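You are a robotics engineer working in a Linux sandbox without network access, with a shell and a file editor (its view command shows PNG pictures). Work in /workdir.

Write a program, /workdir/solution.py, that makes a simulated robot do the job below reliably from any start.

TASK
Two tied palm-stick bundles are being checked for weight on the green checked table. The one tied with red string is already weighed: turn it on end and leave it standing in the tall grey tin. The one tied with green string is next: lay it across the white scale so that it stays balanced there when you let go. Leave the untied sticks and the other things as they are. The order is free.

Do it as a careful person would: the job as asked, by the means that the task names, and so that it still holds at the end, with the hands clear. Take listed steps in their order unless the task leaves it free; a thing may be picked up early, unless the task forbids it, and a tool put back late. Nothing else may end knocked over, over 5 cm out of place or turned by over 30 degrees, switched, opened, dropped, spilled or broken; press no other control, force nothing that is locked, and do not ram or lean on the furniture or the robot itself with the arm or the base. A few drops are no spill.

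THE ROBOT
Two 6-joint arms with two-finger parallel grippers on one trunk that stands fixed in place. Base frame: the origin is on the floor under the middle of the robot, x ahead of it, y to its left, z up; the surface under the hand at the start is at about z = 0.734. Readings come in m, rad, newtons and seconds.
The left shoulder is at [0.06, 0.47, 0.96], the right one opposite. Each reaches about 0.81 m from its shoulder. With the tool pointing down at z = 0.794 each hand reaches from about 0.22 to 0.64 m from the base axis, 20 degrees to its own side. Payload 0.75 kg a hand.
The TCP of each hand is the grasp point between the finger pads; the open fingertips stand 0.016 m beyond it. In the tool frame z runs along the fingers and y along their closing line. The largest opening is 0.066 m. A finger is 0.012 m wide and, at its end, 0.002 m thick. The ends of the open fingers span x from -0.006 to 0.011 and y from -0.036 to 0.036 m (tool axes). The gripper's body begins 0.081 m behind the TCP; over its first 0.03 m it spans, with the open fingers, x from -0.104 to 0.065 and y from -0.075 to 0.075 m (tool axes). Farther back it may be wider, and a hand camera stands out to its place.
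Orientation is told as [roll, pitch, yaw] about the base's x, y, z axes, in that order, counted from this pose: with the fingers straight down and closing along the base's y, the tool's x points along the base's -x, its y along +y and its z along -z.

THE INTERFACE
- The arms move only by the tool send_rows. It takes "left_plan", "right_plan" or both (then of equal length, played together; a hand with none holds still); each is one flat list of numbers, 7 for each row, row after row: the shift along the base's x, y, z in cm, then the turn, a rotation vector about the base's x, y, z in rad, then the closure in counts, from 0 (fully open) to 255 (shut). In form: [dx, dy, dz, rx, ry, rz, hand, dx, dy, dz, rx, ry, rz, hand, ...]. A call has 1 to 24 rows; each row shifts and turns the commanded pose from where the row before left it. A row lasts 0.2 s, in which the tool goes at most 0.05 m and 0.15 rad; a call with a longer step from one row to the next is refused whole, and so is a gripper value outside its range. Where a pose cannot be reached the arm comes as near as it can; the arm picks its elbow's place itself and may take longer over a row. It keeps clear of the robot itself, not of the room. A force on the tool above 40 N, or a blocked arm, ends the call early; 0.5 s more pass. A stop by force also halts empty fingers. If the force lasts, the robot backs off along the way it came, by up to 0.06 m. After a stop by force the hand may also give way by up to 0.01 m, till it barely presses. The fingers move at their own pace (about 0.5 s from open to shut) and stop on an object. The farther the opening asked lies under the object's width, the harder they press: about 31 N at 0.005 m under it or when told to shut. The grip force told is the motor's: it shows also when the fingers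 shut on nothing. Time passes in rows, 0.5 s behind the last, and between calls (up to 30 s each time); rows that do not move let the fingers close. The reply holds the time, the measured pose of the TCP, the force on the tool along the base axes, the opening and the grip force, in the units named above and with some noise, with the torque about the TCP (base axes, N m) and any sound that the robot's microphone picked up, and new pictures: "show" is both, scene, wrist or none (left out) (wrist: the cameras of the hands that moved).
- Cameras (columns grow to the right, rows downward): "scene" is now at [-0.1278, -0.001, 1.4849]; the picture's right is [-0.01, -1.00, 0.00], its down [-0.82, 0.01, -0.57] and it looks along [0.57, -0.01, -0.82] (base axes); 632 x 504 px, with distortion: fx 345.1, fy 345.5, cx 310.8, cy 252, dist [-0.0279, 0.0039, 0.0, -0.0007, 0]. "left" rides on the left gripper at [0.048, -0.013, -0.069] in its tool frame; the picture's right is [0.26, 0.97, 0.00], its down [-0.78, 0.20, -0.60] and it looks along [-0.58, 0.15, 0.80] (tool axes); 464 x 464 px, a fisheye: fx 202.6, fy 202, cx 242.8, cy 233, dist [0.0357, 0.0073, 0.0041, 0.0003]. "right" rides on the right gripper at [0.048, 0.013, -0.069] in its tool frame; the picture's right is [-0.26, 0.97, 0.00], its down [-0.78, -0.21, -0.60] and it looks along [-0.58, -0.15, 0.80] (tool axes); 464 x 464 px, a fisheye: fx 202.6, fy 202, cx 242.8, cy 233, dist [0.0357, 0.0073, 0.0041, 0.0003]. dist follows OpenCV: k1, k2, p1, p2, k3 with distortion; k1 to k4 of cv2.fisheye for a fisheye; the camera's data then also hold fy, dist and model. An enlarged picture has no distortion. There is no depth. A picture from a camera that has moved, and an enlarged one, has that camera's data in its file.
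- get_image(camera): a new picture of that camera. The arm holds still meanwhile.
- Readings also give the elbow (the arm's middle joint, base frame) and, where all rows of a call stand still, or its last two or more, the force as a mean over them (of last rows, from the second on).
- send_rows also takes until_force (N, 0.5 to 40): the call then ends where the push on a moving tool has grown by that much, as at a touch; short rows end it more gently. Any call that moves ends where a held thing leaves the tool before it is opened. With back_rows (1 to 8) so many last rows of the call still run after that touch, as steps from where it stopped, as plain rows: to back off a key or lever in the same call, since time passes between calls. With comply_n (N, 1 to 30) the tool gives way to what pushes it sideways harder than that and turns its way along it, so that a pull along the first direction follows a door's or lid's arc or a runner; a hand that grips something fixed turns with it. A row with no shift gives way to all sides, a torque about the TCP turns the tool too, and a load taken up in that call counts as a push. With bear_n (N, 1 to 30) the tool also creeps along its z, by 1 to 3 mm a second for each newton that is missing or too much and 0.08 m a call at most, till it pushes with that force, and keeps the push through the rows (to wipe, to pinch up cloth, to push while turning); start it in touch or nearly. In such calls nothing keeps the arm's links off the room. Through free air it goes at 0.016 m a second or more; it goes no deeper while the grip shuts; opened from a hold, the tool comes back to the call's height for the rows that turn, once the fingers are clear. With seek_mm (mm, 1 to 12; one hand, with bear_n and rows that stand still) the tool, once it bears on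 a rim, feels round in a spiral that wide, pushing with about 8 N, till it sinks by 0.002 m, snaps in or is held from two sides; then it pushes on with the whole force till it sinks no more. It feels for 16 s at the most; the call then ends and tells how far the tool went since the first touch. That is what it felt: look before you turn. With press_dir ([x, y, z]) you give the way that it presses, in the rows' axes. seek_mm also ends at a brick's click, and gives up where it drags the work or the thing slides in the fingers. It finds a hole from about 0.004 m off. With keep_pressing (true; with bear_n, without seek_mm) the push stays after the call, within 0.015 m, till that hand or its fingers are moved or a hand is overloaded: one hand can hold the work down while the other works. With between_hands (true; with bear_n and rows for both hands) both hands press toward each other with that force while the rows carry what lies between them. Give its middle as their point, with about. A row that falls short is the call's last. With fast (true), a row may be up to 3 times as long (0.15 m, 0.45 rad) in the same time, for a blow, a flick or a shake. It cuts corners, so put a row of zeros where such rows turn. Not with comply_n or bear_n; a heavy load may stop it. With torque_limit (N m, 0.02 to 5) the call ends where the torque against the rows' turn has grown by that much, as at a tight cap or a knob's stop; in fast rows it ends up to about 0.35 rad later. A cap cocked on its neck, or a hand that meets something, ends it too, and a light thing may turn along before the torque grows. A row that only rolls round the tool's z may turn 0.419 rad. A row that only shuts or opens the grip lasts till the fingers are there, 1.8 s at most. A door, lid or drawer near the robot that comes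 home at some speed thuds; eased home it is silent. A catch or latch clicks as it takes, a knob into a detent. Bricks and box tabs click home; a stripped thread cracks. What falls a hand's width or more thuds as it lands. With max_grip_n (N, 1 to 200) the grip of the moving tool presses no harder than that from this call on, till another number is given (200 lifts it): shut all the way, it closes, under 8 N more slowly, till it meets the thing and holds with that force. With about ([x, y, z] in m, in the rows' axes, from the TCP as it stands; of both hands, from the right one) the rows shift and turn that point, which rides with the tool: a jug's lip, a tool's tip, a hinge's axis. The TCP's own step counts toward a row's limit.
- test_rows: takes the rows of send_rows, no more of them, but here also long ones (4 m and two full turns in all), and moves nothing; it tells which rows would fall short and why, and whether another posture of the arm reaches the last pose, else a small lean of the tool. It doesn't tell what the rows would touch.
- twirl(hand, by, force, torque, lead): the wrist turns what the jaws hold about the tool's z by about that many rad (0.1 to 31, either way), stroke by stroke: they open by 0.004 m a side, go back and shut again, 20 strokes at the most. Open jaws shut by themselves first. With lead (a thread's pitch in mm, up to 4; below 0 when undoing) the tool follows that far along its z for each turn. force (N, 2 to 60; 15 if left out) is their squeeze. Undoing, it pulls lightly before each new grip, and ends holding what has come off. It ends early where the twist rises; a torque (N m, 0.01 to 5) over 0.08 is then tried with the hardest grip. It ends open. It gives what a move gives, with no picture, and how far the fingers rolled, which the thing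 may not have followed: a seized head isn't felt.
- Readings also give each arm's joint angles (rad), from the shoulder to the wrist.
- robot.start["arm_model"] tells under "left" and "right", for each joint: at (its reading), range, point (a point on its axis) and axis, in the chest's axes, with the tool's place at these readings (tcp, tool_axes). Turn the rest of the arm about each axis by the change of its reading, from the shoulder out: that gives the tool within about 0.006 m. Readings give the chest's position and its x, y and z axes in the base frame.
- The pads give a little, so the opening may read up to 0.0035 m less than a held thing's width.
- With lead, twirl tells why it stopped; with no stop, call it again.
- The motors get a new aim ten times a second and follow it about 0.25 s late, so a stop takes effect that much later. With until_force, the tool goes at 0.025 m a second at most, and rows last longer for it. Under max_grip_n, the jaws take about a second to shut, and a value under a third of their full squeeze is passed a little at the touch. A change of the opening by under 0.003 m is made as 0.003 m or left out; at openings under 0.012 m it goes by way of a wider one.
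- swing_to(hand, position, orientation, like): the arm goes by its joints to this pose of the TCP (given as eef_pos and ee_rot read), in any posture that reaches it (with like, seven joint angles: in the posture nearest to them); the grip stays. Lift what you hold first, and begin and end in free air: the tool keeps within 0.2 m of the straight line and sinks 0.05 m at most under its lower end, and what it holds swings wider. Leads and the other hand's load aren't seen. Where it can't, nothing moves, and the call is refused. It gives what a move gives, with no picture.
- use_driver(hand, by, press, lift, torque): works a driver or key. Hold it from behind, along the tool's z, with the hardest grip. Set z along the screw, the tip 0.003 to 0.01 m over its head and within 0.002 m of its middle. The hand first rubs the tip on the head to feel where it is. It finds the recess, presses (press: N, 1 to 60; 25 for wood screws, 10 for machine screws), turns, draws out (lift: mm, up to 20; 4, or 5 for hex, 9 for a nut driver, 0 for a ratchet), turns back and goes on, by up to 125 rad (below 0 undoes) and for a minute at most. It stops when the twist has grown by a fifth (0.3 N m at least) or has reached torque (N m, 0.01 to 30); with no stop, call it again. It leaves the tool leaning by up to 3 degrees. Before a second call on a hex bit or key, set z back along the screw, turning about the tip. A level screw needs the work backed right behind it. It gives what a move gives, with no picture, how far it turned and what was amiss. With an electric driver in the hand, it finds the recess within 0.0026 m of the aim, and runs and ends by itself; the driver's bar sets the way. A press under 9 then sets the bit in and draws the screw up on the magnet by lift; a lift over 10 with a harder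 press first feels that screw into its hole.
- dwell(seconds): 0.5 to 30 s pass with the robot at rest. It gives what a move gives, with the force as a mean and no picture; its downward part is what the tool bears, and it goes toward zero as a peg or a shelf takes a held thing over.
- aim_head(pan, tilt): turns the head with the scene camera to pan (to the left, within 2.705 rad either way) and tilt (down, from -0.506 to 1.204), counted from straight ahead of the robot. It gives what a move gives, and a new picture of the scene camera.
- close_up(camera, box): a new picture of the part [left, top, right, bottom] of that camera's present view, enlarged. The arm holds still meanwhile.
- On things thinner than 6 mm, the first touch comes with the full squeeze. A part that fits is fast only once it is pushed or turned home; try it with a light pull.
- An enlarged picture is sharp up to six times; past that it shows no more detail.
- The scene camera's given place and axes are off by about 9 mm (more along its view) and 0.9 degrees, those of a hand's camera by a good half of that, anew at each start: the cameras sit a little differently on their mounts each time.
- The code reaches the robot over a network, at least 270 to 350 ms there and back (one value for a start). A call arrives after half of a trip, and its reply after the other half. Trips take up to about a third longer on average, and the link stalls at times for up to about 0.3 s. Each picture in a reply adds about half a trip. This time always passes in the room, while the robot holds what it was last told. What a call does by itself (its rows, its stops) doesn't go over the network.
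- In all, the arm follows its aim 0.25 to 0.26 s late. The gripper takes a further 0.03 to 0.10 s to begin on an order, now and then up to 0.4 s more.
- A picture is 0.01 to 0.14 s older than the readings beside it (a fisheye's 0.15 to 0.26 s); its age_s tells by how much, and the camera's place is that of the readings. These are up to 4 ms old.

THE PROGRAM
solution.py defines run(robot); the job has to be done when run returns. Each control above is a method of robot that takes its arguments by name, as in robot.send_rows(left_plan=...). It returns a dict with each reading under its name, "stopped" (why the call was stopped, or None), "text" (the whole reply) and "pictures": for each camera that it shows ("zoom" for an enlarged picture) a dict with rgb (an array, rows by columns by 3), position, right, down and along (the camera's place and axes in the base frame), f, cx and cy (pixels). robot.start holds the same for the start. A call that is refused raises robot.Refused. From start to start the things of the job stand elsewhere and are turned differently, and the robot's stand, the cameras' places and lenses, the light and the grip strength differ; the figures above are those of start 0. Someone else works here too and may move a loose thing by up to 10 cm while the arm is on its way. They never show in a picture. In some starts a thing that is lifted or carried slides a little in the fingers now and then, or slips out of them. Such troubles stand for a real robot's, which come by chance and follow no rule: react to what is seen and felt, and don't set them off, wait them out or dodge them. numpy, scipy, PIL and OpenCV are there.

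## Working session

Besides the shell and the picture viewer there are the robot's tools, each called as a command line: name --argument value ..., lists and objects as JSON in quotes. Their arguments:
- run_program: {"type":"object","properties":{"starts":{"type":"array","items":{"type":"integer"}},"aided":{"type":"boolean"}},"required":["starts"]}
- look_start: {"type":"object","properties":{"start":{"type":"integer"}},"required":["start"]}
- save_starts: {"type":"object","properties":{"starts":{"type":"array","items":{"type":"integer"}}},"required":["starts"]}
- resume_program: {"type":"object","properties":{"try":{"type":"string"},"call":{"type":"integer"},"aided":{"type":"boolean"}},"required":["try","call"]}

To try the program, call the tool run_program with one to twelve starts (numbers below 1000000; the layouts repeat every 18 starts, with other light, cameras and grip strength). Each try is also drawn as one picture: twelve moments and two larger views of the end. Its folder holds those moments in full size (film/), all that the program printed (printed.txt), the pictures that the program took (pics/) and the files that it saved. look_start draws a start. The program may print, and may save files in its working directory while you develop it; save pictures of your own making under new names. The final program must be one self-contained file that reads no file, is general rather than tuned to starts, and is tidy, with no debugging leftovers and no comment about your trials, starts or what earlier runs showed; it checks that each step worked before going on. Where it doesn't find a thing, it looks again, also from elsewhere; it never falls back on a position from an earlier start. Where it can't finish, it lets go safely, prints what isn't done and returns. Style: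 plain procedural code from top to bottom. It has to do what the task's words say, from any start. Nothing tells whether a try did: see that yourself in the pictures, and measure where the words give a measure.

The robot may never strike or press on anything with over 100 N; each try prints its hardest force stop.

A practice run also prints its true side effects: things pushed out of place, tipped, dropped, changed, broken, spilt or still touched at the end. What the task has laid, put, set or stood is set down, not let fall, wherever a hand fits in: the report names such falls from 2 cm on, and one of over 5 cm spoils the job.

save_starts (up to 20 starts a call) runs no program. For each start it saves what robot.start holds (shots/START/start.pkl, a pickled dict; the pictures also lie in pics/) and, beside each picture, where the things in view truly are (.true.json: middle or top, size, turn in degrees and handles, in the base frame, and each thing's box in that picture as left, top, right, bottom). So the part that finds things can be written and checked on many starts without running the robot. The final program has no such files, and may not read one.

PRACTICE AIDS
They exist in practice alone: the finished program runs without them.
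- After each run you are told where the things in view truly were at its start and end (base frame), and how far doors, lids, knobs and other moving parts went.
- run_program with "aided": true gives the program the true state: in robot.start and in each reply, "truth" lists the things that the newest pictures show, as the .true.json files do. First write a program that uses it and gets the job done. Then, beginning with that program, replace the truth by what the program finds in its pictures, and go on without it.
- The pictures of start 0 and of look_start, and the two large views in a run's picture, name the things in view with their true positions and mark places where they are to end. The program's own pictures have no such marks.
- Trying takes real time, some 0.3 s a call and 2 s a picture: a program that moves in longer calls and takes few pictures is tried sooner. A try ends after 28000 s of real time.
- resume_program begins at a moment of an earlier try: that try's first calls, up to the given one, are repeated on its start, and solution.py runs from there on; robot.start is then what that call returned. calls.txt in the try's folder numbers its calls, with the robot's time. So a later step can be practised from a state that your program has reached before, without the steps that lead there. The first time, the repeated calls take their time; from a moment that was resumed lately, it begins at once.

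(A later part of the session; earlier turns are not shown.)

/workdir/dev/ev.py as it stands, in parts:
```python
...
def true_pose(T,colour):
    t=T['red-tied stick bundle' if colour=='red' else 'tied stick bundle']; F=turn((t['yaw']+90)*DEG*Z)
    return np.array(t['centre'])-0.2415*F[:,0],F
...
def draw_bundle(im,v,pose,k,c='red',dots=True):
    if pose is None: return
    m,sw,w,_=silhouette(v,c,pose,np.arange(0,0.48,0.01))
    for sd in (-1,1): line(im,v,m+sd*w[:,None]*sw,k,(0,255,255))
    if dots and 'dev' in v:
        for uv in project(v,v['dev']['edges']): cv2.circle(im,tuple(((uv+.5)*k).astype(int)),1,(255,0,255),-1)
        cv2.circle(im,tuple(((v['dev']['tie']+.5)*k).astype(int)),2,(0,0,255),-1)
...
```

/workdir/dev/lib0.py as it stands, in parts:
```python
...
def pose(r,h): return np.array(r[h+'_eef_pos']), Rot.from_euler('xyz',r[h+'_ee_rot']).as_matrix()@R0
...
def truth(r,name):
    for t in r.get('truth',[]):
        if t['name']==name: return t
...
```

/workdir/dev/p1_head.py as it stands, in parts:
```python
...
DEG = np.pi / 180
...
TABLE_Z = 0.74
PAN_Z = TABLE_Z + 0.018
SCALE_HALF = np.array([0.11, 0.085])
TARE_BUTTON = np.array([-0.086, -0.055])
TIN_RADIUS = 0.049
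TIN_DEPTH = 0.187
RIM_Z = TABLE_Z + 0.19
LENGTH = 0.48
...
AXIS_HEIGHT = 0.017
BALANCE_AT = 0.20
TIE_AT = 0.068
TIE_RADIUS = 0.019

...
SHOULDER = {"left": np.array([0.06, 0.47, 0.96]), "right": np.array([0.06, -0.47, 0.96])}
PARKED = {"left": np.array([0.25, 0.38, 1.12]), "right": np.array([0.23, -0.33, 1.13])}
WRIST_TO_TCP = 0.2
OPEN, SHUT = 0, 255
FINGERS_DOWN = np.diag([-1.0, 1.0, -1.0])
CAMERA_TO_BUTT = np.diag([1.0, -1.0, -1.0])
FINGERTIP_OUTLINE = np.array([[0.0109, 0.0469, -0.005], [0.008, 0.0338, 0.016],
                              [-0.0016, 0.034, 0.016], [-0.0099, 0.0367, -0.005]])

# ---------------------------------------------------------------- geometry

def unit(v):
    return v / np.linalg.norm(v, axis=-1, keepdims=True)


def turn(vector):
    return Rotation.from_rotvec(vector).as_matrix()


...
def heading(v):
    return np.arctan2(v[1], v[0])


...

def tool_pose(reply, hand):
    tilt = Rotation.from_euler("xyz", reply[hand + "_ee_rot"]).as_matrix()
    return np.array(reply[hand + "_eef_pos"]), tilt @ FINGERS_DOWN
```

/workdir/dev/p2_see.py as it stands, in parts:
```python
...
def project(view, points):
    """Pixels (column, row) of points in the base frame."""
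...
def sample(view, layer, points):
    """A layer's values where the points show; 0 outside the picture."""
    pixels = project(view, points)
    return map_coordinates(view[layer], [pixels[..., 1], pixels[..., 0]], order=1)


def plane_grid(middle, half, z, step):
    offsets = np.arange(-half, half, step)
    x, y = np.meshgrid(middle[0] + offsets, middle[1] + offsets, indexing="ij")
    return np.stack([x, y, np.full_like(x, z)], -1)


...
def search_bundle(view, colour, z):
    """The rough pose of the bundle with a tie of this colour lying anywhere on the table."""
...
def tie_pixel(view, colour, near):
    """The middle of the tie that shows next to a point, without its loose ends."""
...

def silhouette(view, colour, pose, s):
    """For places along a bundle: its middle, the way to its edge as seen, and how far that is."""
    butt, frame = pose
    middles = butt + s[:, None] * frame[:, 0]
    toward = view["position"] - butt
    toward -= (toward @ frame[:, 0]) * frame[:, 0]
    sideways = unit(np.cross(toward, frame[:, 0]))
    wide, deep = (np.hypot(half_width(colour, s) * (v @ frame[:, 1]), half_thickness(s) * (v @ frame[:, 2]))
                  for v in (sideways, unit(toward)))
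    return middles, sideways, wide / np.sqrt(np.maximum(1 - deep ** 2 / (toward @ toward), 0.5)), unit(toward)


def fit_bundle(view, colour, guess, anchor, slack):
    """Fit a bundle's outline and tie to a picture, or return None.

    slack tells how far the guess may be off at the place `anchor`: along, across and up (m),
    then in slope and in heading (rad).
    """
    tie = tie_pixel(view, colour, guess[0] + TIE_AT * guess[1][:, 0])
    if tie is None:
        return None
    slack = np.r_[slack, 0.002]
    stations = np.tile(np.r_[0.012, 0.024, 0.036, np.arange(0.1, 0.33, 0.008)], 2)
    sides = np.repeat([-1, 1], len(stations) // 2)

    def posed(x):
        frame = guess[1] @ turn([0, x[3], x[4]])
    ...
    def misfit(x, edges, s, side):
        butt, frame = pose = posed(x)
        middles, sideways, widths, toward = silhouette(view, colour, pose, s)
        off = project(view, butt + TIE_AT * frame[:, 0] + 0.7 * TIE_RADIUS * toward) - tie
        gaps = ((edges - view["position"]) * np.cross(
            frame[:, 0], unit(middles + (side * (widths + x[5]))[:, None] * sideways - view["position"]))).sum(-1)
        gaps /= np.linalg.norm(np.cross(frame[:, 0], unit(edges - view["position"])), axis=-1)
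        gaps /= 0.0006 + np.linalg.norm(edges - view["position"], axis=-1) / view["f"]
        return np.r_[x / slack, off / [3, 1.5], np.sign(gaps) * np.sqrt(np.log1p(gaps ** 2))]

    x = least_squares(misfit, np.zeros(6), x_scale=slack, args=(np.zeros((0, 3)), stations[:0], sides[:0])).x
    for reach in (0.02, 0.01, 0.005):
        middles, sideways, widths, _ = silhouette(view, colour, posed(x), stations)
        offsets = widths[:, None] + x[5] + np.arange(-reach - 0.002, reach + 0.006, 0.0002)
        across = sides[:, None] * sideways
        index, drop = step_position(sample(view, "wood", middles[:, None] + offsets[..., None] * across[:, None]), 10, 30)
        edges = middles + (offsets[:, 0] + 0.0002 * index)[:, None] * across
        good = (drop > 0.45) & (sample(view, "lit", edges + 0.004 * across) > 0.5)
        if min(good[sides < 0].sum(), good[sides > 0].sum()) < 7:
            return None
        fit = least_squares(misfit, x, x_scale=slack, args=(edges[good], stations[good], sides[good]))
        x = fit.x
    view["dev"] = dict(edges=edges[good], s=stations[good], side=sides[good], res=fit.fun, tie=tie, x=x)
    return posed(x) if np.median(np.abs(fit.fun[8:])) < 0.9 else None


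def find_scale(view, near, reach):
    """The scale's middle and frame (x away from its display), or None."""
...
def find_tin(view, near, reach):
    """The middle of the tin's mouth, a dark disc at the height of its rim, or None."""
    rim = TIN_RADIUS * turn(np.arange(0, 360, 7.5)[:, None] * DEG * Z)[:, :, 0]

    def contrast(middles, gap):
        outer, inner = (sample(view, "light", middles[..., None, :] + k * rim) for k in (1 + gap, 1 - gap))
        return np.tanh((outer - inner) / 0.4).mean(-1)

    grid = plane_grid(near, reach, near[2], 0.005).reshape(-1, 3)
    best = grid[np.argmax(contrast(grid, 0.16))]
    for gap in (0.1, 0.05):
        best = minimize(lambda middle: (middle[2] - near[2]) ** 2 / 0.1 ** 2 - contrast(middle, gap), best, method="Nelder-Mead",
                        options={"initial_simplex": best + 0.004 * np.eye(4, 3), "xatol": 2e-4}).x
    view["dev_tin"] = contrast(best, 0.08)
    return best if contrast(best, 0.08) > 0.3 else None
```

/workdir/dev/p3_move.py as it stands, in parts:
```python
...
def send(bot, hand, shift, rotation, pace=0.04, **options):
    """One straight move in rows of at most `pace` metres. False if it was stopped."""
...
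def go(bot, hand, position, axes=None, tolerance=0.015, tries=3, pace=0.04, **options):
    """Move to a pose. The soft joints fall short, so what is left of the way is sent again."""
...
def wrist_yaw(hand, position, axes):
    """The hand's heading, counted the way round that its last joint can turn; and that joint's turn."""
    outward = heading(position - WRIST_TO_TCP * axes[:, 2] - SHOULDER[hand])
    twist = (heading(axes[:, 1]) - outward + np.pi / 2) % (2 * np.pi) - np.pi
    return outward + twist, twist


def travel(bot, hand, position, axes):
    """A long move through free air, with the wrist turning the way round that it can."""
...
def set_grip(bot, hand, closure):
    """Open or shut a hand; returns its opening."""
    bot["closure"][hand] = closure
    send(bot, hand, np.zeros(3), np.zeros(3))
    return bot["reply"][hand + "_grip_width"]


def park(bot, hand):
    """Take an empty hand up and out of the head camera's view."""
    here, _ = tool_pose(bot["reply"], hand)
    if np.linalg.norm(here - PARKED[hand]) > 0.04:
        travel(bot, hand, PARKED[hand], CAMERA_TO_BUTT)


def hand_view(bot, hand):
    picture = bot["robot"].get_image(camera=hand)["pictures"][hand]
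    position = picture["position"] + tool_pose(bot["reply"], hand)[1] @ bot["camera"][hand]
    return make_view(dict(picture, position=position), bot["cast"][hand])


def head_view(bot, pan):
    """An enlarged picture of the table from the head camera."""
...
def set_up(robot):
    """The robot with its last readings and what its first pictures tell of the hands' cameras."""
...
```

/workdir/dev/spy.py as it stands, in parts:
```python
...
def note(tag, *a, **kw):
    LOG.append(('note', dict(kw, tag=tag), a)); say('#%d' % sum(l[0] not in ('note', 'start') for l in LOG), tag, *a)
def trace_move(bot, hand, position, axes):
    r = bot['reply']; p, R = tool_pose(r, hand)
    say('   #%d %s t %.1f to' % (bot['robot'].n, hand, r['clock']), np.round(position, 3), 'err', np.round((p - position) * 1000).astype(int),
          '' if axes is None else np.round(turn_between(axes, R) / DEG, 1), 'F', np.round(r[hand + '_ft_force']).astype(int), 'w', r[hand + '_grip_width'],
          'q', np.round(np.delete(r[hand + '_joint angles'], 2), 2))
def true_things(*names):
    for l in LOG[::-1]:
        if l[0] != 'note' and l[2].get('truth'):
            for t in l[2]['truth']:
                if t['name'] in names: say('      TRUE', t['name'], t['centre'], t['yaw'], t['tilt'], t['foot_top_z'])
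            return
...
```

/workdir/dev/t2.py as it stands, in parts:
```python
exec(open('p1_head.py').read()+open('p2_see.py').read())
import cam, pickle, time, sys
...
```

View /tmp/a.png

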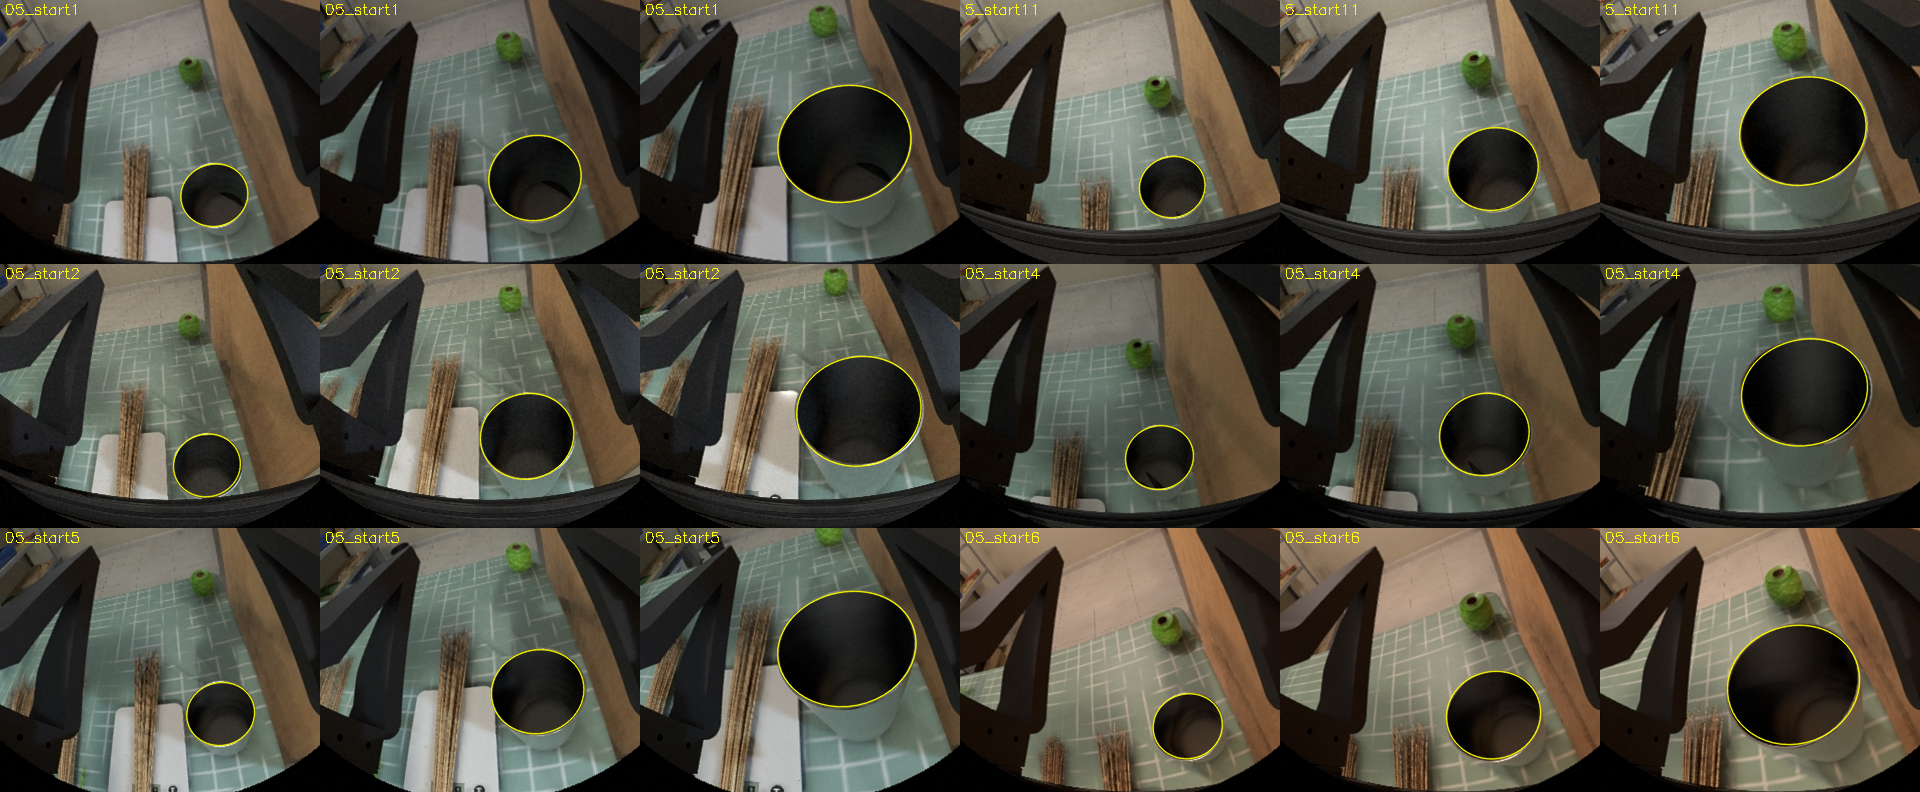

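```bash
cd /workdir/dev; python3 - <<'EOF'
s=open('p1_head.py').read()
s=s.replace("TIN_RADIUS = 0.049","TIN_RADIUS = 0.048")
s=s.replace("TARE_BUTTON = np.array([-0.086, -0.055])","PAN_MIDDLE = np.array([0.018, 0, 0])\nTARE_BUTTON = np.array([-0.086, -0.055, 0])")
s=s.replace("BALANCE_AT = 0.20\n","BALANCE_AT = 0.2\nSTAND_GRASP_AT = 0.225\n")
s=s.replace("WRIST_TO_TCP = 0.2\n","EASY_REACH = 0.572\nWRIST_TO_TCP = 0.2\n")
s=s.replace("FINGERTIP_OUTLINE =","""HAND_OUTLINE = np.array([[x, side * y, z] for side in (-1, 1) for z in (-0.08, -0.12, -0.155)
                         for x, y in ((-0.1, 0.025), (-0.025, 0.075), (0.025, 0.075), (0.065, 0.035))])
FINGERTIP_OUTLINE =""")
s=s.replace('''def tool_pose(''','''def point_at(pose, s):
    return pose[0] + s * pose[1][:, 0]


def lying(point, s, yaw):
    """The pose of a level bundle that has its place s at this point."""
    frame = turn(yaw * Z)
    return point - s * frame[:, 0], frame


def compose(outer, inner):
    return outer[0] + outer[1] @ inner[0], outer[1] @ inner[1]


def inverse(pose):
    return -pose[0] @ pose[1], pose[1].T


def tool_pose(''')
open('p1_head.py','w').write(s)
s=open('p2_see.py').read()
s=s.replace("(middle[2] - near[2]) ** 2 / 0.1 ** 2","((middle[2] - near[2]) / 0.07) ** 2")
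open('p2_see.py','w').write(s)
EOF
cat > p4_plan.py <<'EOF'


# ---------------------------------------------------------------- planning

def hand_pose(pose, grasp):
    """The hand's pose for a grasp (place on the bundle, pitch, roll), its lower fingertip on the ground."""
    s, pitch, roll = grasp
    height = 0.017 * np.cos(roll) + 0.035 * abs(np.sin(roll)) - AXIS_HEIGHT
    return compose(pose, (np.array([s, -height * np.tan(roll), height]),
                          turn(roll * X) @ turn(-pitch * Y) @ CAMERA_TO_BUTT))


def strain(hand, pose, grasp, things):
    """By how many metres a grasp overstretches the arm, overturns the wrist and crowds tin and button."""
    position, axes = hand_pose(pose, grasp)
    reach = np.linalg.norm(position - WRIST_TO_TCP * axes[:, 2] - SHOULDER[hand])
    twist = abs(wrist_yaw(hand, position, axes)[1])
    body = position + HAND_OUTLINE @ axes.T - things["tin"]
    to_tin = np.hypot(np.linalg.norm(body[:, :2], axis=1) - TIN_RADIUS, np.maximum(body[:, 2], 0)).min()
    fingers = position + np.array([[0, -0.035, 0.016], [0, -0.02, 0.016], [0, 0.02, 0.016], [0, 0.035, 0.016]]) @ axes.T
    to_button = np.linalg.norm((fingers - compose(things["scale"], (TARE_BUTTON, np.eye(3)))[0])[:, :2], axis=1).min()
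    return np.maximum([reach - EASY_REACH, 0.01 * (twist - 2.9), 0.025 - to_tin, 0.035 - to_button], 0)


def stand_misfit(x, pose, things):
    return np.r_[(x - [STAND_GRASP_AT, 0, 0]) / [0.004, 10 * DEG, 8 * DEG], strain("right", pose, x, things) / 0.002]


def plan_standing(pose, things):
    """The right hand's grasp for standing a bundle in the tin, and whether it is within easy reach."""
    grasp = least_squares(stand_misfit, [STAND_GRASP_AT, 0.1, 0.1], args=(pose, things),
                          bounds=STAND_GRASPS, x_scale=[0.01, 0.1, 0.1]).x
    return grasp, strain("right", pose, grasp, things).max() < 0.008


def on_scale(scale, spot):
    """The pose of a bundle that lies on the scale; spot is (x, y, yaw) of its balance point from the pan's middle."""
    return compose(scale, lying(PAN_MIDDLE + [spot[0], spot[1], AXIS_HEIGHT], BALANCE_AT, spot[2]))


def plan_laying(pose, things, to_stand):
    """Hand, grasp and spot for laying a bundle on the scale: to stay, or to be taken from there to the tin."""
    def misfit(x, hand):
        laid = on_scale(things["scale"], x[3:6])
        button = compose(inverse(laid), compose(things["scale"], (TARE_BUTTON, np.eye(3))))[0]
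        to_tin = min(np.linalg.norm((point_at(laid, s) - things["tin"])[:2]) for s in np.linspace(0.2, LENGTH, 15))
        crowding = np.maximum([0.042 - abs(button[1]), 0.125 - to_tin], 0)
        strains = np.r_[strain(hand, pose, x[:3], things), strain(hand, laid, x[:3], things), crowding]
        wishes = (x[:6] - [BALANCE_AT, 0, 0, 0, 0, 0]) / [0.025, 15 * DEG, 8 * DEG, 0.04 if to_stand else 0.01, 0.012, 10 * DEG]
        return np.r_[wishes, strains / 0.002, stand_misfit(x[6:], laid, things) if to_stand else x[6:] - first[6:]]

    low = np.r_[0.125, -28 * DEG, -17 * DEG, -0.08 if to_stand else -0.025, -0.03, -25 * DEG, STAND_GRASPS[0]]
    high = np.r_[0.26, 28 * DEG, 17 * DEG, 0.025, 0.03, 25 * DEG, STAND_GRASPS[1]]
    first = np.array([0.17, 0.1, 0.01, -0.01, 0, 0, STAND_GRASP_AT, 0.1, 0.1])
    fits = {hand: least_squares(misfit, first, bounds=(low, high), x_scale=high - low, args=(hand,)) for hand in SHOULDER}
    hand = min(fits, key=lambda hand: fits[hand].cost)
    things["dev_fit"] = fits[hand]
    return hand, fits[hand].x[:3], fits[hand].x[3:6]


def upright(held, tin, depth):
    """The right hand's pose that has the held bundle's butt this deep in the tin.

    The bundle leans a little away from the hand, and the hand points as far to the right as it can
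    reach, which keeps the arm clear of what stands beside the table.
    """
    def posed(azimuth, depth):
        facing = turn(azimuth * Z)
        axes = facing @ turn(-90 * DEG * Y) @ CAMERA_TO_BUTT
        axes = turn(np.cross(axes @ held[1][:, 0], facing @ turn(LEAN * Y) @ Z)) @ axes
        return tin - 0.005 * facing[:, 0] - axes @ point_at(held, depth), axes

    for azimuth in np.arange(-15, 16, 5) * DEG:
        position, axes = posed(azimuth, -0.06)
        if np.linalg.norm(position - WRIST_TO_TCP * axes[:, 2] - SHOULDER["right"]) < EASY_REACH - 0.02:
            break
    return posed(azimuth, depth)
EOF
python3 - <<'EOF'
s=open('/workdir/dev/p1_head.py').read()
s=s.replace("STAND_GRASP_AT = 0.225\n","")
s=s.replace("\n\n# ---------------------------------------------------------------- geometry","""
# Standing a bundle up: where to take it, the limits of that grasp, and its lean in the tin.
STAND_GRASP_AT = 0.225
STAND_GRASPS = np.array([[0.215, -15 * DEG, -17 * DEG], [0.25, 13 * DEG, 17 * DEG]])
LEAN = 4 * DEG


# ---------------------------------------------------------------- geometry""")
open('/workdir/dev/p1_head.py','w').write(s)
EOF
cat > t9.py <<'EOF'
from ev import *
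for s in range(18):
    T=cam.truth(s); y0=T['bundle scale pan']['top'][1]; tin=np.array(T['tall stick tin']['centre']); tin[2]=RIM_Z
    th=dict(scale=(np.array([0.52,y0,PAN_Z]),np.eye(3)),tin=tin)
    red=true_pose(T,'red'); gr=true_pose(T,'green'); gr=(gr[0]-0.01*gr[1][:,1],gr[1])
    f=lambda g:'%.3f %3.0f %3.0f'%(g[0],g[1]/DEG,g[2]/DEG)
    t0=time.time(); g,ok=plan_standing(red,th); out=f'{s:2d} y0 {y0:5.2f} tin {tin[0]:.2f} {tin[1]-y0:.3f} | {f(g)} {(strain("right",red,g,th)*1000).round()}'
    if not ok:
        h,g,sp=plan_laying(red,th,True); g2,ok=plan_standing(on_scale(th['scale'],sp),th)
        out+=f' RELAY {h} {f(g)} spot {sp[0]:.3f} {sp[1]:.3f} {sp[2]/DEG:.0f} max {th["dev_fit"].fun[6:16].max()*2:.0f} then {f(g2)} {(strain("right",on_scale(th["scale"],sp),g2,th)*1000).round()}'
    h,g,sp=plan_laying(gr,th,False)
    print(out,f'| {h} {f(g)} spot {sp[0]:.3f} {sp[1]:.3f} {sp[2]/DEG:.0f} max {th["dev_fit"].fun[6:16].max()*2:.0f}  {time.time()-t0:.1f}s')
EOF
python3 t9.py
```

```text
 0 y0 -0.05 tin 0.46 -0.218 | 0.219  13  17 [2. 0. 0. 0.] | left 0.163  28 -12 spot -0.005 0.009 -9 max 0  0.1s
 1 y0 -0.10 tin 0.57 -0.190 | 0.224  12   6 [0. 0. 0. 0.] | right 0.135  28  17 spot 0.000 0.000 0 max 1  0.1s
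 2 y0 -0.10 tin 0.48 -0.168 | 0.224  12   6 [0. 0. 0. 0.] | right 0.135  28  17 spot 0.000 0.000 0 max 1  0.1s
 3 y0 -0.10 tin 0.51 -0.220 | 0.224  12   6 [0. 0. 0. 0.] | right 0.135  28  17 spot 0.000 0.000 0 max 1  0.1s
 4 y0  0.05 tin 0.66 -0.203 | 0.215  13  17 [66.  0.  0.  0.] RELAY left 0.213  23  -6 spot -0.080 -0.019 -13 max 2 then 0.220  13  17 [3. 0. 0. 0.] | left 0.187  16  -4 spot -0.002 0.003 -2 max 0  0.2s
 5 y0 -0.05 tin 0.54 -0.171 | 0.215  13  12 [10.  0.  9.  0.] RELAY right 0.187  16   5 spot -0.050 -0.004 -1 max 0 then 0.225  10   7 [0. 0. 0. 0.] | left 0.163  28 -12 spot -0.005 0.009 -9 max 0  0.2s
 6 y0 -0.05 tin 0.72 -0.190 | 0.219  13  17 [2. 0. 0. 0.] | left 0.163  28 -12 spot -0.005 0.009 -9 max 0  0.1s
 7 y0 -0.05 tin 0.47 -0.207 | 0.219  13  17 [2. 0. 0. 0.] | left 0.163  28 -12 spot -0.005 0.009 -9 max 0  0.1s
 8 y0 -0.05 tin 0.58 -0.180 | 0.219  13  17 [2. 0. 0. 0.] | left 0.163  28 -12 spot -0.005 0.009 -9 max 0  0.1s
 9 y0 -0.10 tin 0.50 -0.187 | 0.224  12   6 [0. 0. 0. 0.] | right 0.135  28  17 spot 0.000 0.000 0 max 1  0.1s
10 y0 -0.10 tin 0.55 -0.164 | 0.224  13   6 [0. 0. 0. 0.] | right 0.135  28  17 spot 0.000 0.000 0 max 1  0.1s
11 y0 -0.05 tin 0.69 -0.183 | 0.219  13  17 [2. 0. 0. 0.] | left 0.163  28 -12 spot -0.005 0.009 -9 max 0  0.1s
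12 y0 -0.05 tin 0.48 -0.167 | 0.215  13  12 [11.  0. 10.  0.] RELAY right 0.187  16   5 spot -0.050 -0.004 -1 max 0 then 0.225  10   7 [0. 0. 0. 0.] | left 0.163  28 -12 spot -0.005 0.009 -9 max 0  0.2s
13 y0 -0.05 tin 0.55 -0.202 | 0.219  13  17 [2. 0. 0. 0.] | left 0.163  28 -12 spot -0.005 0.009 -9 max 0  0.1s
14 y0 -0.05 tin 0.52 -0.172 | 0.215  13  13 [8. 0. 7. 0.] RELAY right 0.187  16   5 spot -0.050 -0.004 -1 max 0 then 0.225  10   7 [0. 0. 0. 0.] | left 0.163  28 -12 spot -0.005 0.009 -9 max 0  0.2s
15 y0 -0.10 tin 0.59 -0.216 | 0.224  12   6 [0. 0. 0. 0.] | right 0.173  23  16 spot 0.000 0.000 0 max 0  0.1s
16 y0 -0.05 tin 0.68 -0.207 | 0.219  13  17 [2. 0. 0. 0.] | left 0.163  28 -12 spot -0.005 0.009 -9 max 0  0.1s
17 y0 -0.05 tin 0.53 -0.182 | 0.215  13  14 [5. 0. 4. 0.] | left 0.163  28 -12 spot -0.005 0.009 -9 max 0  0.1s
```

```bash
cd /workdir/dev; cat > p5_do.py <<'EOF'


# ---------------------------------------------------------------- finding the things

def ground_under(point, scale):
    on_it = scale is not None and all(np.abs(compose(inverse(scale), (point, np.eye(3)))[0][:2]) < SCALE_HALF + 0.01)
    return PAN_Z if on_it else TABLE_Z


def stands_in(view, tin):
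    """Whether sticks show in the tin's dark mouth."""
    mouth = plane_grid(tin, TIN_RADIUS, tin[2], 0.003)
    mouth = mouth[np.linalg.norm(mouth - tin, axis=-1) < 0.9 * TIN_RADIUS]
    view["dev_stands"] = np.mean(sample(view, "wood", mouth) * sample(view, "lit", mouth))
    return np.mean(sample(view, "wood", mouth) * sample(view, "lit", mouth)) > 0.1


def survey(bot):
    """Find scale, tin and bundles with the head camera; what is missing is sought from elsewhere."""
    things = {"scale": None, "tin": None, "red": None, "green": None, "standing": False}
    for camera, aim in (("head", 0.0), ("head", -0.25), ("head", 0.25), ("right", -0.15), ("left", 0.15)):
        for hand in SHOULDER:
            park(bot, hand)
        if camera == "head":
            view = head_view(bot, aim)
        else:
            travel(bot, camera, np.array([0.3, aim, 1.1]), turn(-55 * DEG * Y) @ CAMERA_TO_BUTT)
            view = hand_view(bot, camera)
        if things["scale"] is None:
            things["scale"] = find_scale(view, np.array([0.55, 0, PAN_Z]), 0.3)
        if things["tin"] is None:
            things["tin"] = find_tin(view, np.array([0.6, -0.2, RIM_Z]), 0.35)
        for colour in ("red", "green"):
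            pose = None if things[colour] else search_bundle(view, colour, TABLE_Z + AXIS_HEIGHT)
            if pose and ground_under(point_at(pose, BALANCE_AT), things["scale"]) == PAN_Z:
                pose = search_bundle(view, colour, PAN_Z + AXIS_HEIGHT)
            things[colour] = things[colour] or pose
        if things["tin"] is not None and not things["red"]:
            things["standing"] = things["standing"] or stands_in(view, things["tin"])
        note("survey", camera, {k: v if not isinstance(v, tuple) else (v[0], round(heading(v[1][:, 0]) / DEG)) for k, v in things.items()}, [round(view.get(k, 0), 2) for k in ("dev_scale", "dev_tin", "dev_stands")])  # dev
        if things["scale"] and things["tin"] is not None and things["green"] and (things["red"] or things["standing"]):
            break
    return things


def sight_lying(bot, hand, colour, pose, s):
    """A lying bundle's pose as the hand's camera sees it, or None if it isn't where it was."""
    view = hand_view(bot, hand)
    seen = fit_bundle(view, colour, pose, s, [0.03, 0.03, 0.003, 0.03, 0.08])
    note("sight", seen and (point_at(seen, s), round(heading(seen[1][:, 0]) / DEG, 1), view["dev"]["x"][3:]), pose=seen)  # dev
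    return seen and lying(np.r_[point_at(seen, s)[:2], pose[0][2]], s, heading(seen[1][:, 0]))


def follow(bot, hand, colour, held):
    """A picture from the hand, and the held bundle's pose in the hand now (None once it is lost)."""
    view, tool = hand_view(bot, hand), tool_pose(bot["reply"], hand)
    pose = compose(tool, held)
    tie = tie_pixel(view, colour, point_at(pose, TIE_AT))
    note("follow", tie, project(view, tie_front(view, pose)), bot["reply"][hand + "_grip_width"], pose=pose)  # dev
    true_things("red-tied stick bundle" if colour == "red" else "tied stick bundle")  # dev
    if tie is None or bot["reply"][hand + "_grip_width"] < EMPTY_GRIP:
        return view, None
    if abs(tie[1] - project(view, tie_front(view, pose))[1]) > 4:
        pose = fit_bundle(view, colour, pose, inverse(held)[0][0], [0.008, 0.002, 0.003, 0.1, 0.02], by_tie_alone=True)
        note("slid", inverse(compose(inverse(tool), pose))[0], view["dev"]["x"], pose=pose)  # dev
    return view, compose(inverse(tool), pose)


# ---------------------------------------------------------------- handling

def above(target, frame, height):
    """A place over a hand pose: back along the fingers, and toward the shoulder so that no joint turns back."""
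    position, axes = target
    lean = (frame[:, 1] @ axes[:, 2]) / axes[2, 2]
    return position + height * (Z - 0.4 * X) + min(height, 0.045) * lean * frame[:, 1]


def touch_down(bot, hand, position, beyond):
    """Come down to a place and a little beyond, till the hand meets something; returns how high over it it ends."""
    for _ in range(2):
        here, _ = tool_pose(bot["reply"], hand)
        free = send(bot, hand, position - beyond * Z - here, np.zeros(3), pace=0.005, until_force=8)
        trace_move(bot, hand, position, None)  # dev
        height = tool_pose(bot["reply"], hand)[0][2] - position[2]
        if height < 0.012 and not free or height < -0.7 * beyond:
            break
    return height


def let_go(bot, hand, frame):
    """Open the hand and lift it off a lying bundle."""
    set_grip(bot, hand, OPEN)
    here = tool_pose(bot["reply"], hand)
    go(bot, hand, above(here, frame, 0.045), pace=0.015)
    go(bot, hand, above(here, frame, 0.2), tolerance=0.04)


def pick(bot, hand, colour, pose, grasp):
    """Come down on a lying bundle, looking on the way, and shut the hand. Returns its pose in the hand, or None."""
    s, start = grasp[0], point_at(pose, grasp[0])
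    target = hand_pose(pose, grasp)
    if not travel(bot, hand, above(target, pose[1], 0.21), target[1]):
        return None
    for height in (0.11, 0.045, None):
        pose = sight_lying(bot, hand, colour, pose, s)
        if not pose or np.linalg.norm(point_at(pose, s) - start) > 0.06:
            let_go(bot, hand, np.eye(3))
            return None
        target = hand_pose(pose, grasp)
        if height:
            go(bot, hand, above(target, pose[1], height), target[1], tolerance=0.008)
    across = pose[1][:, 1]
    for _ in range(5):
        here, axes = tool_pose(bot["reply"], hand)
        off = (above((target[0], axes), pose[1], here[2] - target[0][2]) - here) @ across
        note("off", round(off, 4))  # dev
        if abs(off) < 0.003:
            break
        send(bot, hand, off * across, np.zeros(3))
    height = touch_down(bot, hand, target[0], 0.01)
    if height < 0.014 and set_grip(bot, hand, SHUT) > EMPTY_GRIP:
        view = hand_view(bot, hand)
        pose = fit_bundle(view, colour, (pose[0] + height * Z, pose[1]), s, [0.01, 0.006, 0.003, 0.02, 0.06])
        note("held", bot["reply"][hand + "_grip_width"], pose and (compose(inverse(pose), tool_pose(bot["reply"], hand))[0], view["dev"]["x"]), pose=pose)  # dev
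        true_things("red-tied stick bundle" if colour == "red" else "tied stick bundle")  # dev
        if pose:
            return compose(inverse(tool_pose(bot["reply"], hand)), pose)
    let_go(bot, hand, target[1] @ CAMERA_TO_BUTT)
    return None


def put_down(bot, hand, target, frame):
    """Bring the hand down to a pose in which its bundle lies on something, and let go."""
    if bot["reply"][hand + "_grip_width"] > EMPTY_GRIP:
        go(bot, hand, above(target, frame, 0.035), target[1], tolerance=0.006, pace=0.02)
        touch_down(bot, hand, target[0], 0.012)
    let_go(bot, hand, frame)


def lay_on_scale(bot, colour, things, to_stand=False):
    """Take a lying bundle and lay it across the scale."""
    hand, grasp, spot = plan_laying(things[colour], things, to_stand)
    note("lay", colour, hand, grasp, spot)  # dev
    held = pick(bot, hand, colour, things[colour], grasp)
    if not held:
        return
    target = tool_pose(bot["reply"], hand)
    taken = compose(target, held)
    frame = turn(heading(taken[1][:, 0]) * Z)
    askew = np.zeros(3), frame.T @ taken[1]
    ground = ground_under(point_at(things[colour], grasp[0]), things["scale"])
    sunk = point_at(taken, BALANCE_AT)[2] - ground - AXIS_HEIGHT
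    go(bot, hand, target[0] + (PAN_Z + 0.06 - ground) * Z, pace=0.02)
    scale = things["scale"]
    for height in (0.09, 0.06, None):
        view, held = follow(bot, hand, colour, held)
        if not held:
            break
        seen = find_scale(view, scale[0], 0.13)
        note("scale", seen and (seen[0], heading(seen[1][:, 0]) / DEG), view["dev_scale"], scale=seen)  # dev
        scale = seen or scale
        laid = on_scale(scale, spot)
        frame = laid[1]
        laid = compose((point_at(laid, BALANCE_AT) + sunk * Z, frame @ askew[1]), (-BALANCE_AT * X, np.eye(3)))
        target = compose(laid, inverse(held))
        if height:
            travel(bot, hand, above(target, frame, height), target[1])
    put_down(bot, hand, target, frame)


def lower_into_tin(bot, held, tin):
    """Carry the upright red bundle over the tin and down into it. True once it stands on the bottom."""
    for aside in ([-0.03, 0.07, 0], [-0.1, 0.03, 0], [0, 0, 0]):
        position, axes = upright(held, tin, -0.07)
        travel(bot, "right", position + aside, axes)
        view, held = follow(bot, "right", "red", held)
        seen = held and find_tin(view, tin, 0.14)
        note("tin", seen, view.get("dev_tin"), tin=seen)  # dev
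        if not held or seen is not None:
            break
    depths = [-0.06, -0.025, 0.03, 0.1]
    for _ in range(10):
        if not held or seen is None:
            return False
        tin = np.r_[seen[:2], np.clip(seen[2], RIM_Z - 0.02, RIM_Z + 0.02)]
        if not depths:
            return touch_down(bot, "right", upright(held, tin, TIN_DEPTH)[0], 0.02) < 0.035
        position, axes = upright(held, tin, depths[0])
        go(bot, "right", position, axes if depths[0] < 0 else None, tolerance=0.012, tries=2, pace=0.02)
        view, held = follow(bot, "right", "red", held)
        seen = held and find_tin(view, tin, 0.14 if depths[0] < 0 else 0.03)
        if held and seen is not None:
            off = upright(held, seen, depths[0])[0] - tool_pose(bot["reply"], "right")[0]
            note("tin", depths[0], seen, view.get("dev_tin"), off, tin=seen)  # dev
            if depths[0] > 0 or np.linalg.norm(off[:2]) < (0.012 if depths[0] > -0.05 else 0.025):
                depths.pop(0)
    return False


def stand_in_tin(bot, things, grasp):
    """Take the red bundle, turn it on end and stand it in the tin; failing that, lay it back."""
    note("stand", grasp)  # dev
    held = pick(bot, "right", "red", things["red"], grasp)
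    if not held:
        return
    taken = tool_pose(bot["reply"], "right")
    lifted = above(taken, things["red"][1], 0.2)
    go(bot, "right", above(taken, things["red"][1], 0.05), pace=0.02)
    _, held = follow(bot, "right", "red", held)
    if held:
        go(bot, "right", lifted, tolerance=0.04)
        if lower_into_tin(bot, held, things["tin"]):
            set_grip(bot, "right", OPEN)
            true_things("red-tied stick bundle", "tall stick tin")  # dev
            here, axes = tool_pose(bot["reply"], "right")
            go(bot, "right", here - 0.1 * unit(axes[:, 2] * [1, 1, 0]) + 0.02 * Z, pace=0.015)
            return
        here, axes = tool_pose(bot["reply"], "right")
        go(bot, "right", np.r_[here[:2], RIM_Z + grasp[0] + 0.06], pace=0.02)
        travel(bot, "right", lifted, taken[1])
    put_down(bot, "right", taken, things["red"][1])


def is_balanced(things):
    """Whether the green bundle lies across the scale with its balance point well inside the pan."""
    point, frame = compose(inverse(things["scale"]), (point_at(things["green"], BALANCE_AT), things["green"][1]))
    note("balance", point - PAN_MIDDLE)  # dev
    return all(np.abs(point - PAN_MIDDLE)[:2] < 0.045) and abs(frame[0, 0]) > 0.8


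def run(robot):
    bot = set_up(robot)
    things = survey(bot)

    for _ in range(7):
        if not things["red"] or not things["scale"] or things["tin"] is None:
            break
        grasp, within_reach = plan_standing(things["red"], things)
        if within_reach:
            stand_in_tin(bot, things, grasp)
        else:
            lay_on_scale(bot, "red", things, to_stand=True)
        things = survey(bot)

    for _ in range(6):
        if not things["green"] or not things["scale"] or things["tin"] is None or is_balanced(things):
            break
        if things["red"] and ground_under(point_at(things["red"], BALANCE_AT), things["scale"]) == PAN_Z:
            break
        lay_on_scale(bot, "green", things)
        things = survey(bot)

    for hand in SHOULDER:
        park(bot, hand)
    if not things["standing"]:
        print("Not done: the red-tied bundle is not seen standing in the tin.")
    if not (things["green"] and things["scale"] and is_balanced(things)):
        print("Not done: the green-tied bundle is not seen balanced on the scale.")
EOF
python3 - <<'EOF'
s=open('p1_head.py').read()
s=s.replace("OPEN, SHUT = 0, 255\n","OPEN, SHUT = 0, 255\nEMPTY_GRIP = 0.018\n")
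open('p1_head.py','w').write(s)
s=open('p2_see.py').read()
s=s.replace('''def silhouette(''','''def tie_front(view, pose):
    """The spot of a bundle's tie that faces the camera."""
    middle = point_at(pose, TIE_AT)
    toward = view["position"] - middle
    return middle + 0.7 * TIE_RADIUS * unit(toward - (toward @ pose[1][:, 0]) * pose[1][:, 0])


def silhouette(''')
s=s.replace(", 0.5)), unit(toward)\n",", 0.5))\n")
s=s.replace("middles, sideways, widths, toward = silhouette","middles, sideways, widths = silhouette").replace("middles, sideways, widths, _ = silhouette","middles, sideways, widths = silhouette")
s=s.replace("project(view, butt + TIE_AT * frame[:, 0] + 0.7 * TIE_RADIUS * toward)","project(view, tie_front(view, pose))")
s=s.replace("butt, frame = pose = posed(x)","_, frame = pose = posed(x)")
s=s.replace("anchor, slack):","anchor, slack, by_tie_alone=False):")
s=s.replace("""            return None
        fit =""","""            view["dev"] = dict(edges=edges[good], tie=tie, x=x)  # dev
            return posed(x) if by_tie_alone else None
        fit =""")
s=s.replace("return posed(x) if np.median(","return posed(x) if by_tie_alone or np.median(")
s=s.replace("guess[0] + TIE_AT * guess[1][:, 0]","point_at(guess, TIE_AT)")
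open('p2_see.py','w').write(s)
s=open('ev.py').read()
s=s.replace("m,sw,w,_=","m,sw,w=")
open('ev.py','w').write(s)
EOF
cat > build.sh <<'EOF'
cd /workdir/dev; cat p1_head.py p2_see.py p3_move.py p4_plan.py p5_do.py spy.py > ../solution.py; python3 -m py_compile ../solution.py && rm -rf ../__pycache__
EOF
sh build.sh
```

```text
(no output)
```

run_program --starts '[0]' --aided true

```text
start 0: the program ran to its end; ended at 147 s after 94 calls; force stops 0; side effects: none; picture: runs/006_start0/film.png
truly, at the start (base frame, m): red-tied stick bundle middle [0.574, -0.05, 0.775], turned -90.0 degrees; tall stick tin middle [0.464, -0.268, 0.836], turned -98.0 degrees; tied stick bundle middle [0.526, 0.175, 0.759], turned -81.0 degrees; bundle scale pan top [0.538, -0.05, 0.758], turned -90.0 degrees; raffia tail middle [0.322, 0.099, 0.749]; bundle scale tare button middle [0.434, -0.105, 0.759], slid to -0.0 (shut 0.0, open 0.002); raffia tail middle [0.328, 0.168, 0.743]; raffia tail middle [0.418, 0.113, 0.748]; bundle scale middle [0.52, -0.05, 0.749], turned -90.0 degrees
truly, at the end (base frame, m): red-tied stick bundle middle [0.511, -0.269, 0.98], turned -110.0 degrees; tall stick tin middle [0.466, -0.268, 0.836], turned -98.0 degrees; tied stick bundle middle [0.591, -0.029, 0.776], turned -100.0 degrees; bundle scale pan top [0.54, -0.049, 0.758], turned -90.0 degrees; palm stick middle [0.479, 0.394, 0.753], turned -77.0 degrees; palm stick middle [0.477, 0.358, 0.752], turned -81.0 degrees; palm stick middle [0.481, 0.366, 0.754], turned -80.0 degrees; palm stick middle [0.479, 0.399, 0.75], turned -95.0 degrees; palm stick middle [0.483, 0.378, 0.754], turned -77.0 degrees; palm stick middle [0.476, 0.363, 0.751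], turned -82.0 degrees; palm stick middle [0.474, 0.377, 0.747], turned -78.0 degrees; palm stick middle [0.468, 0.412, 0.745], turned -76.0 degrees; palm stick middle [0.471, 0.415, 0.749], turned -72.0 degrees; palm stick middle [0.474, 0.345, 0.747], turned -81.0 degrees; palm stick middle [0.488, 0.374, 0.751], turned -81.0 degrees; palm stick middle [0.48, 0.364, 0.745], turned -80.0 degrees
truly, parts that move: bundle scale tare button slides from 0 (shut) to 2 (open) mm: -0 at the start, -0 to -0 on the way, -0 at the end
```

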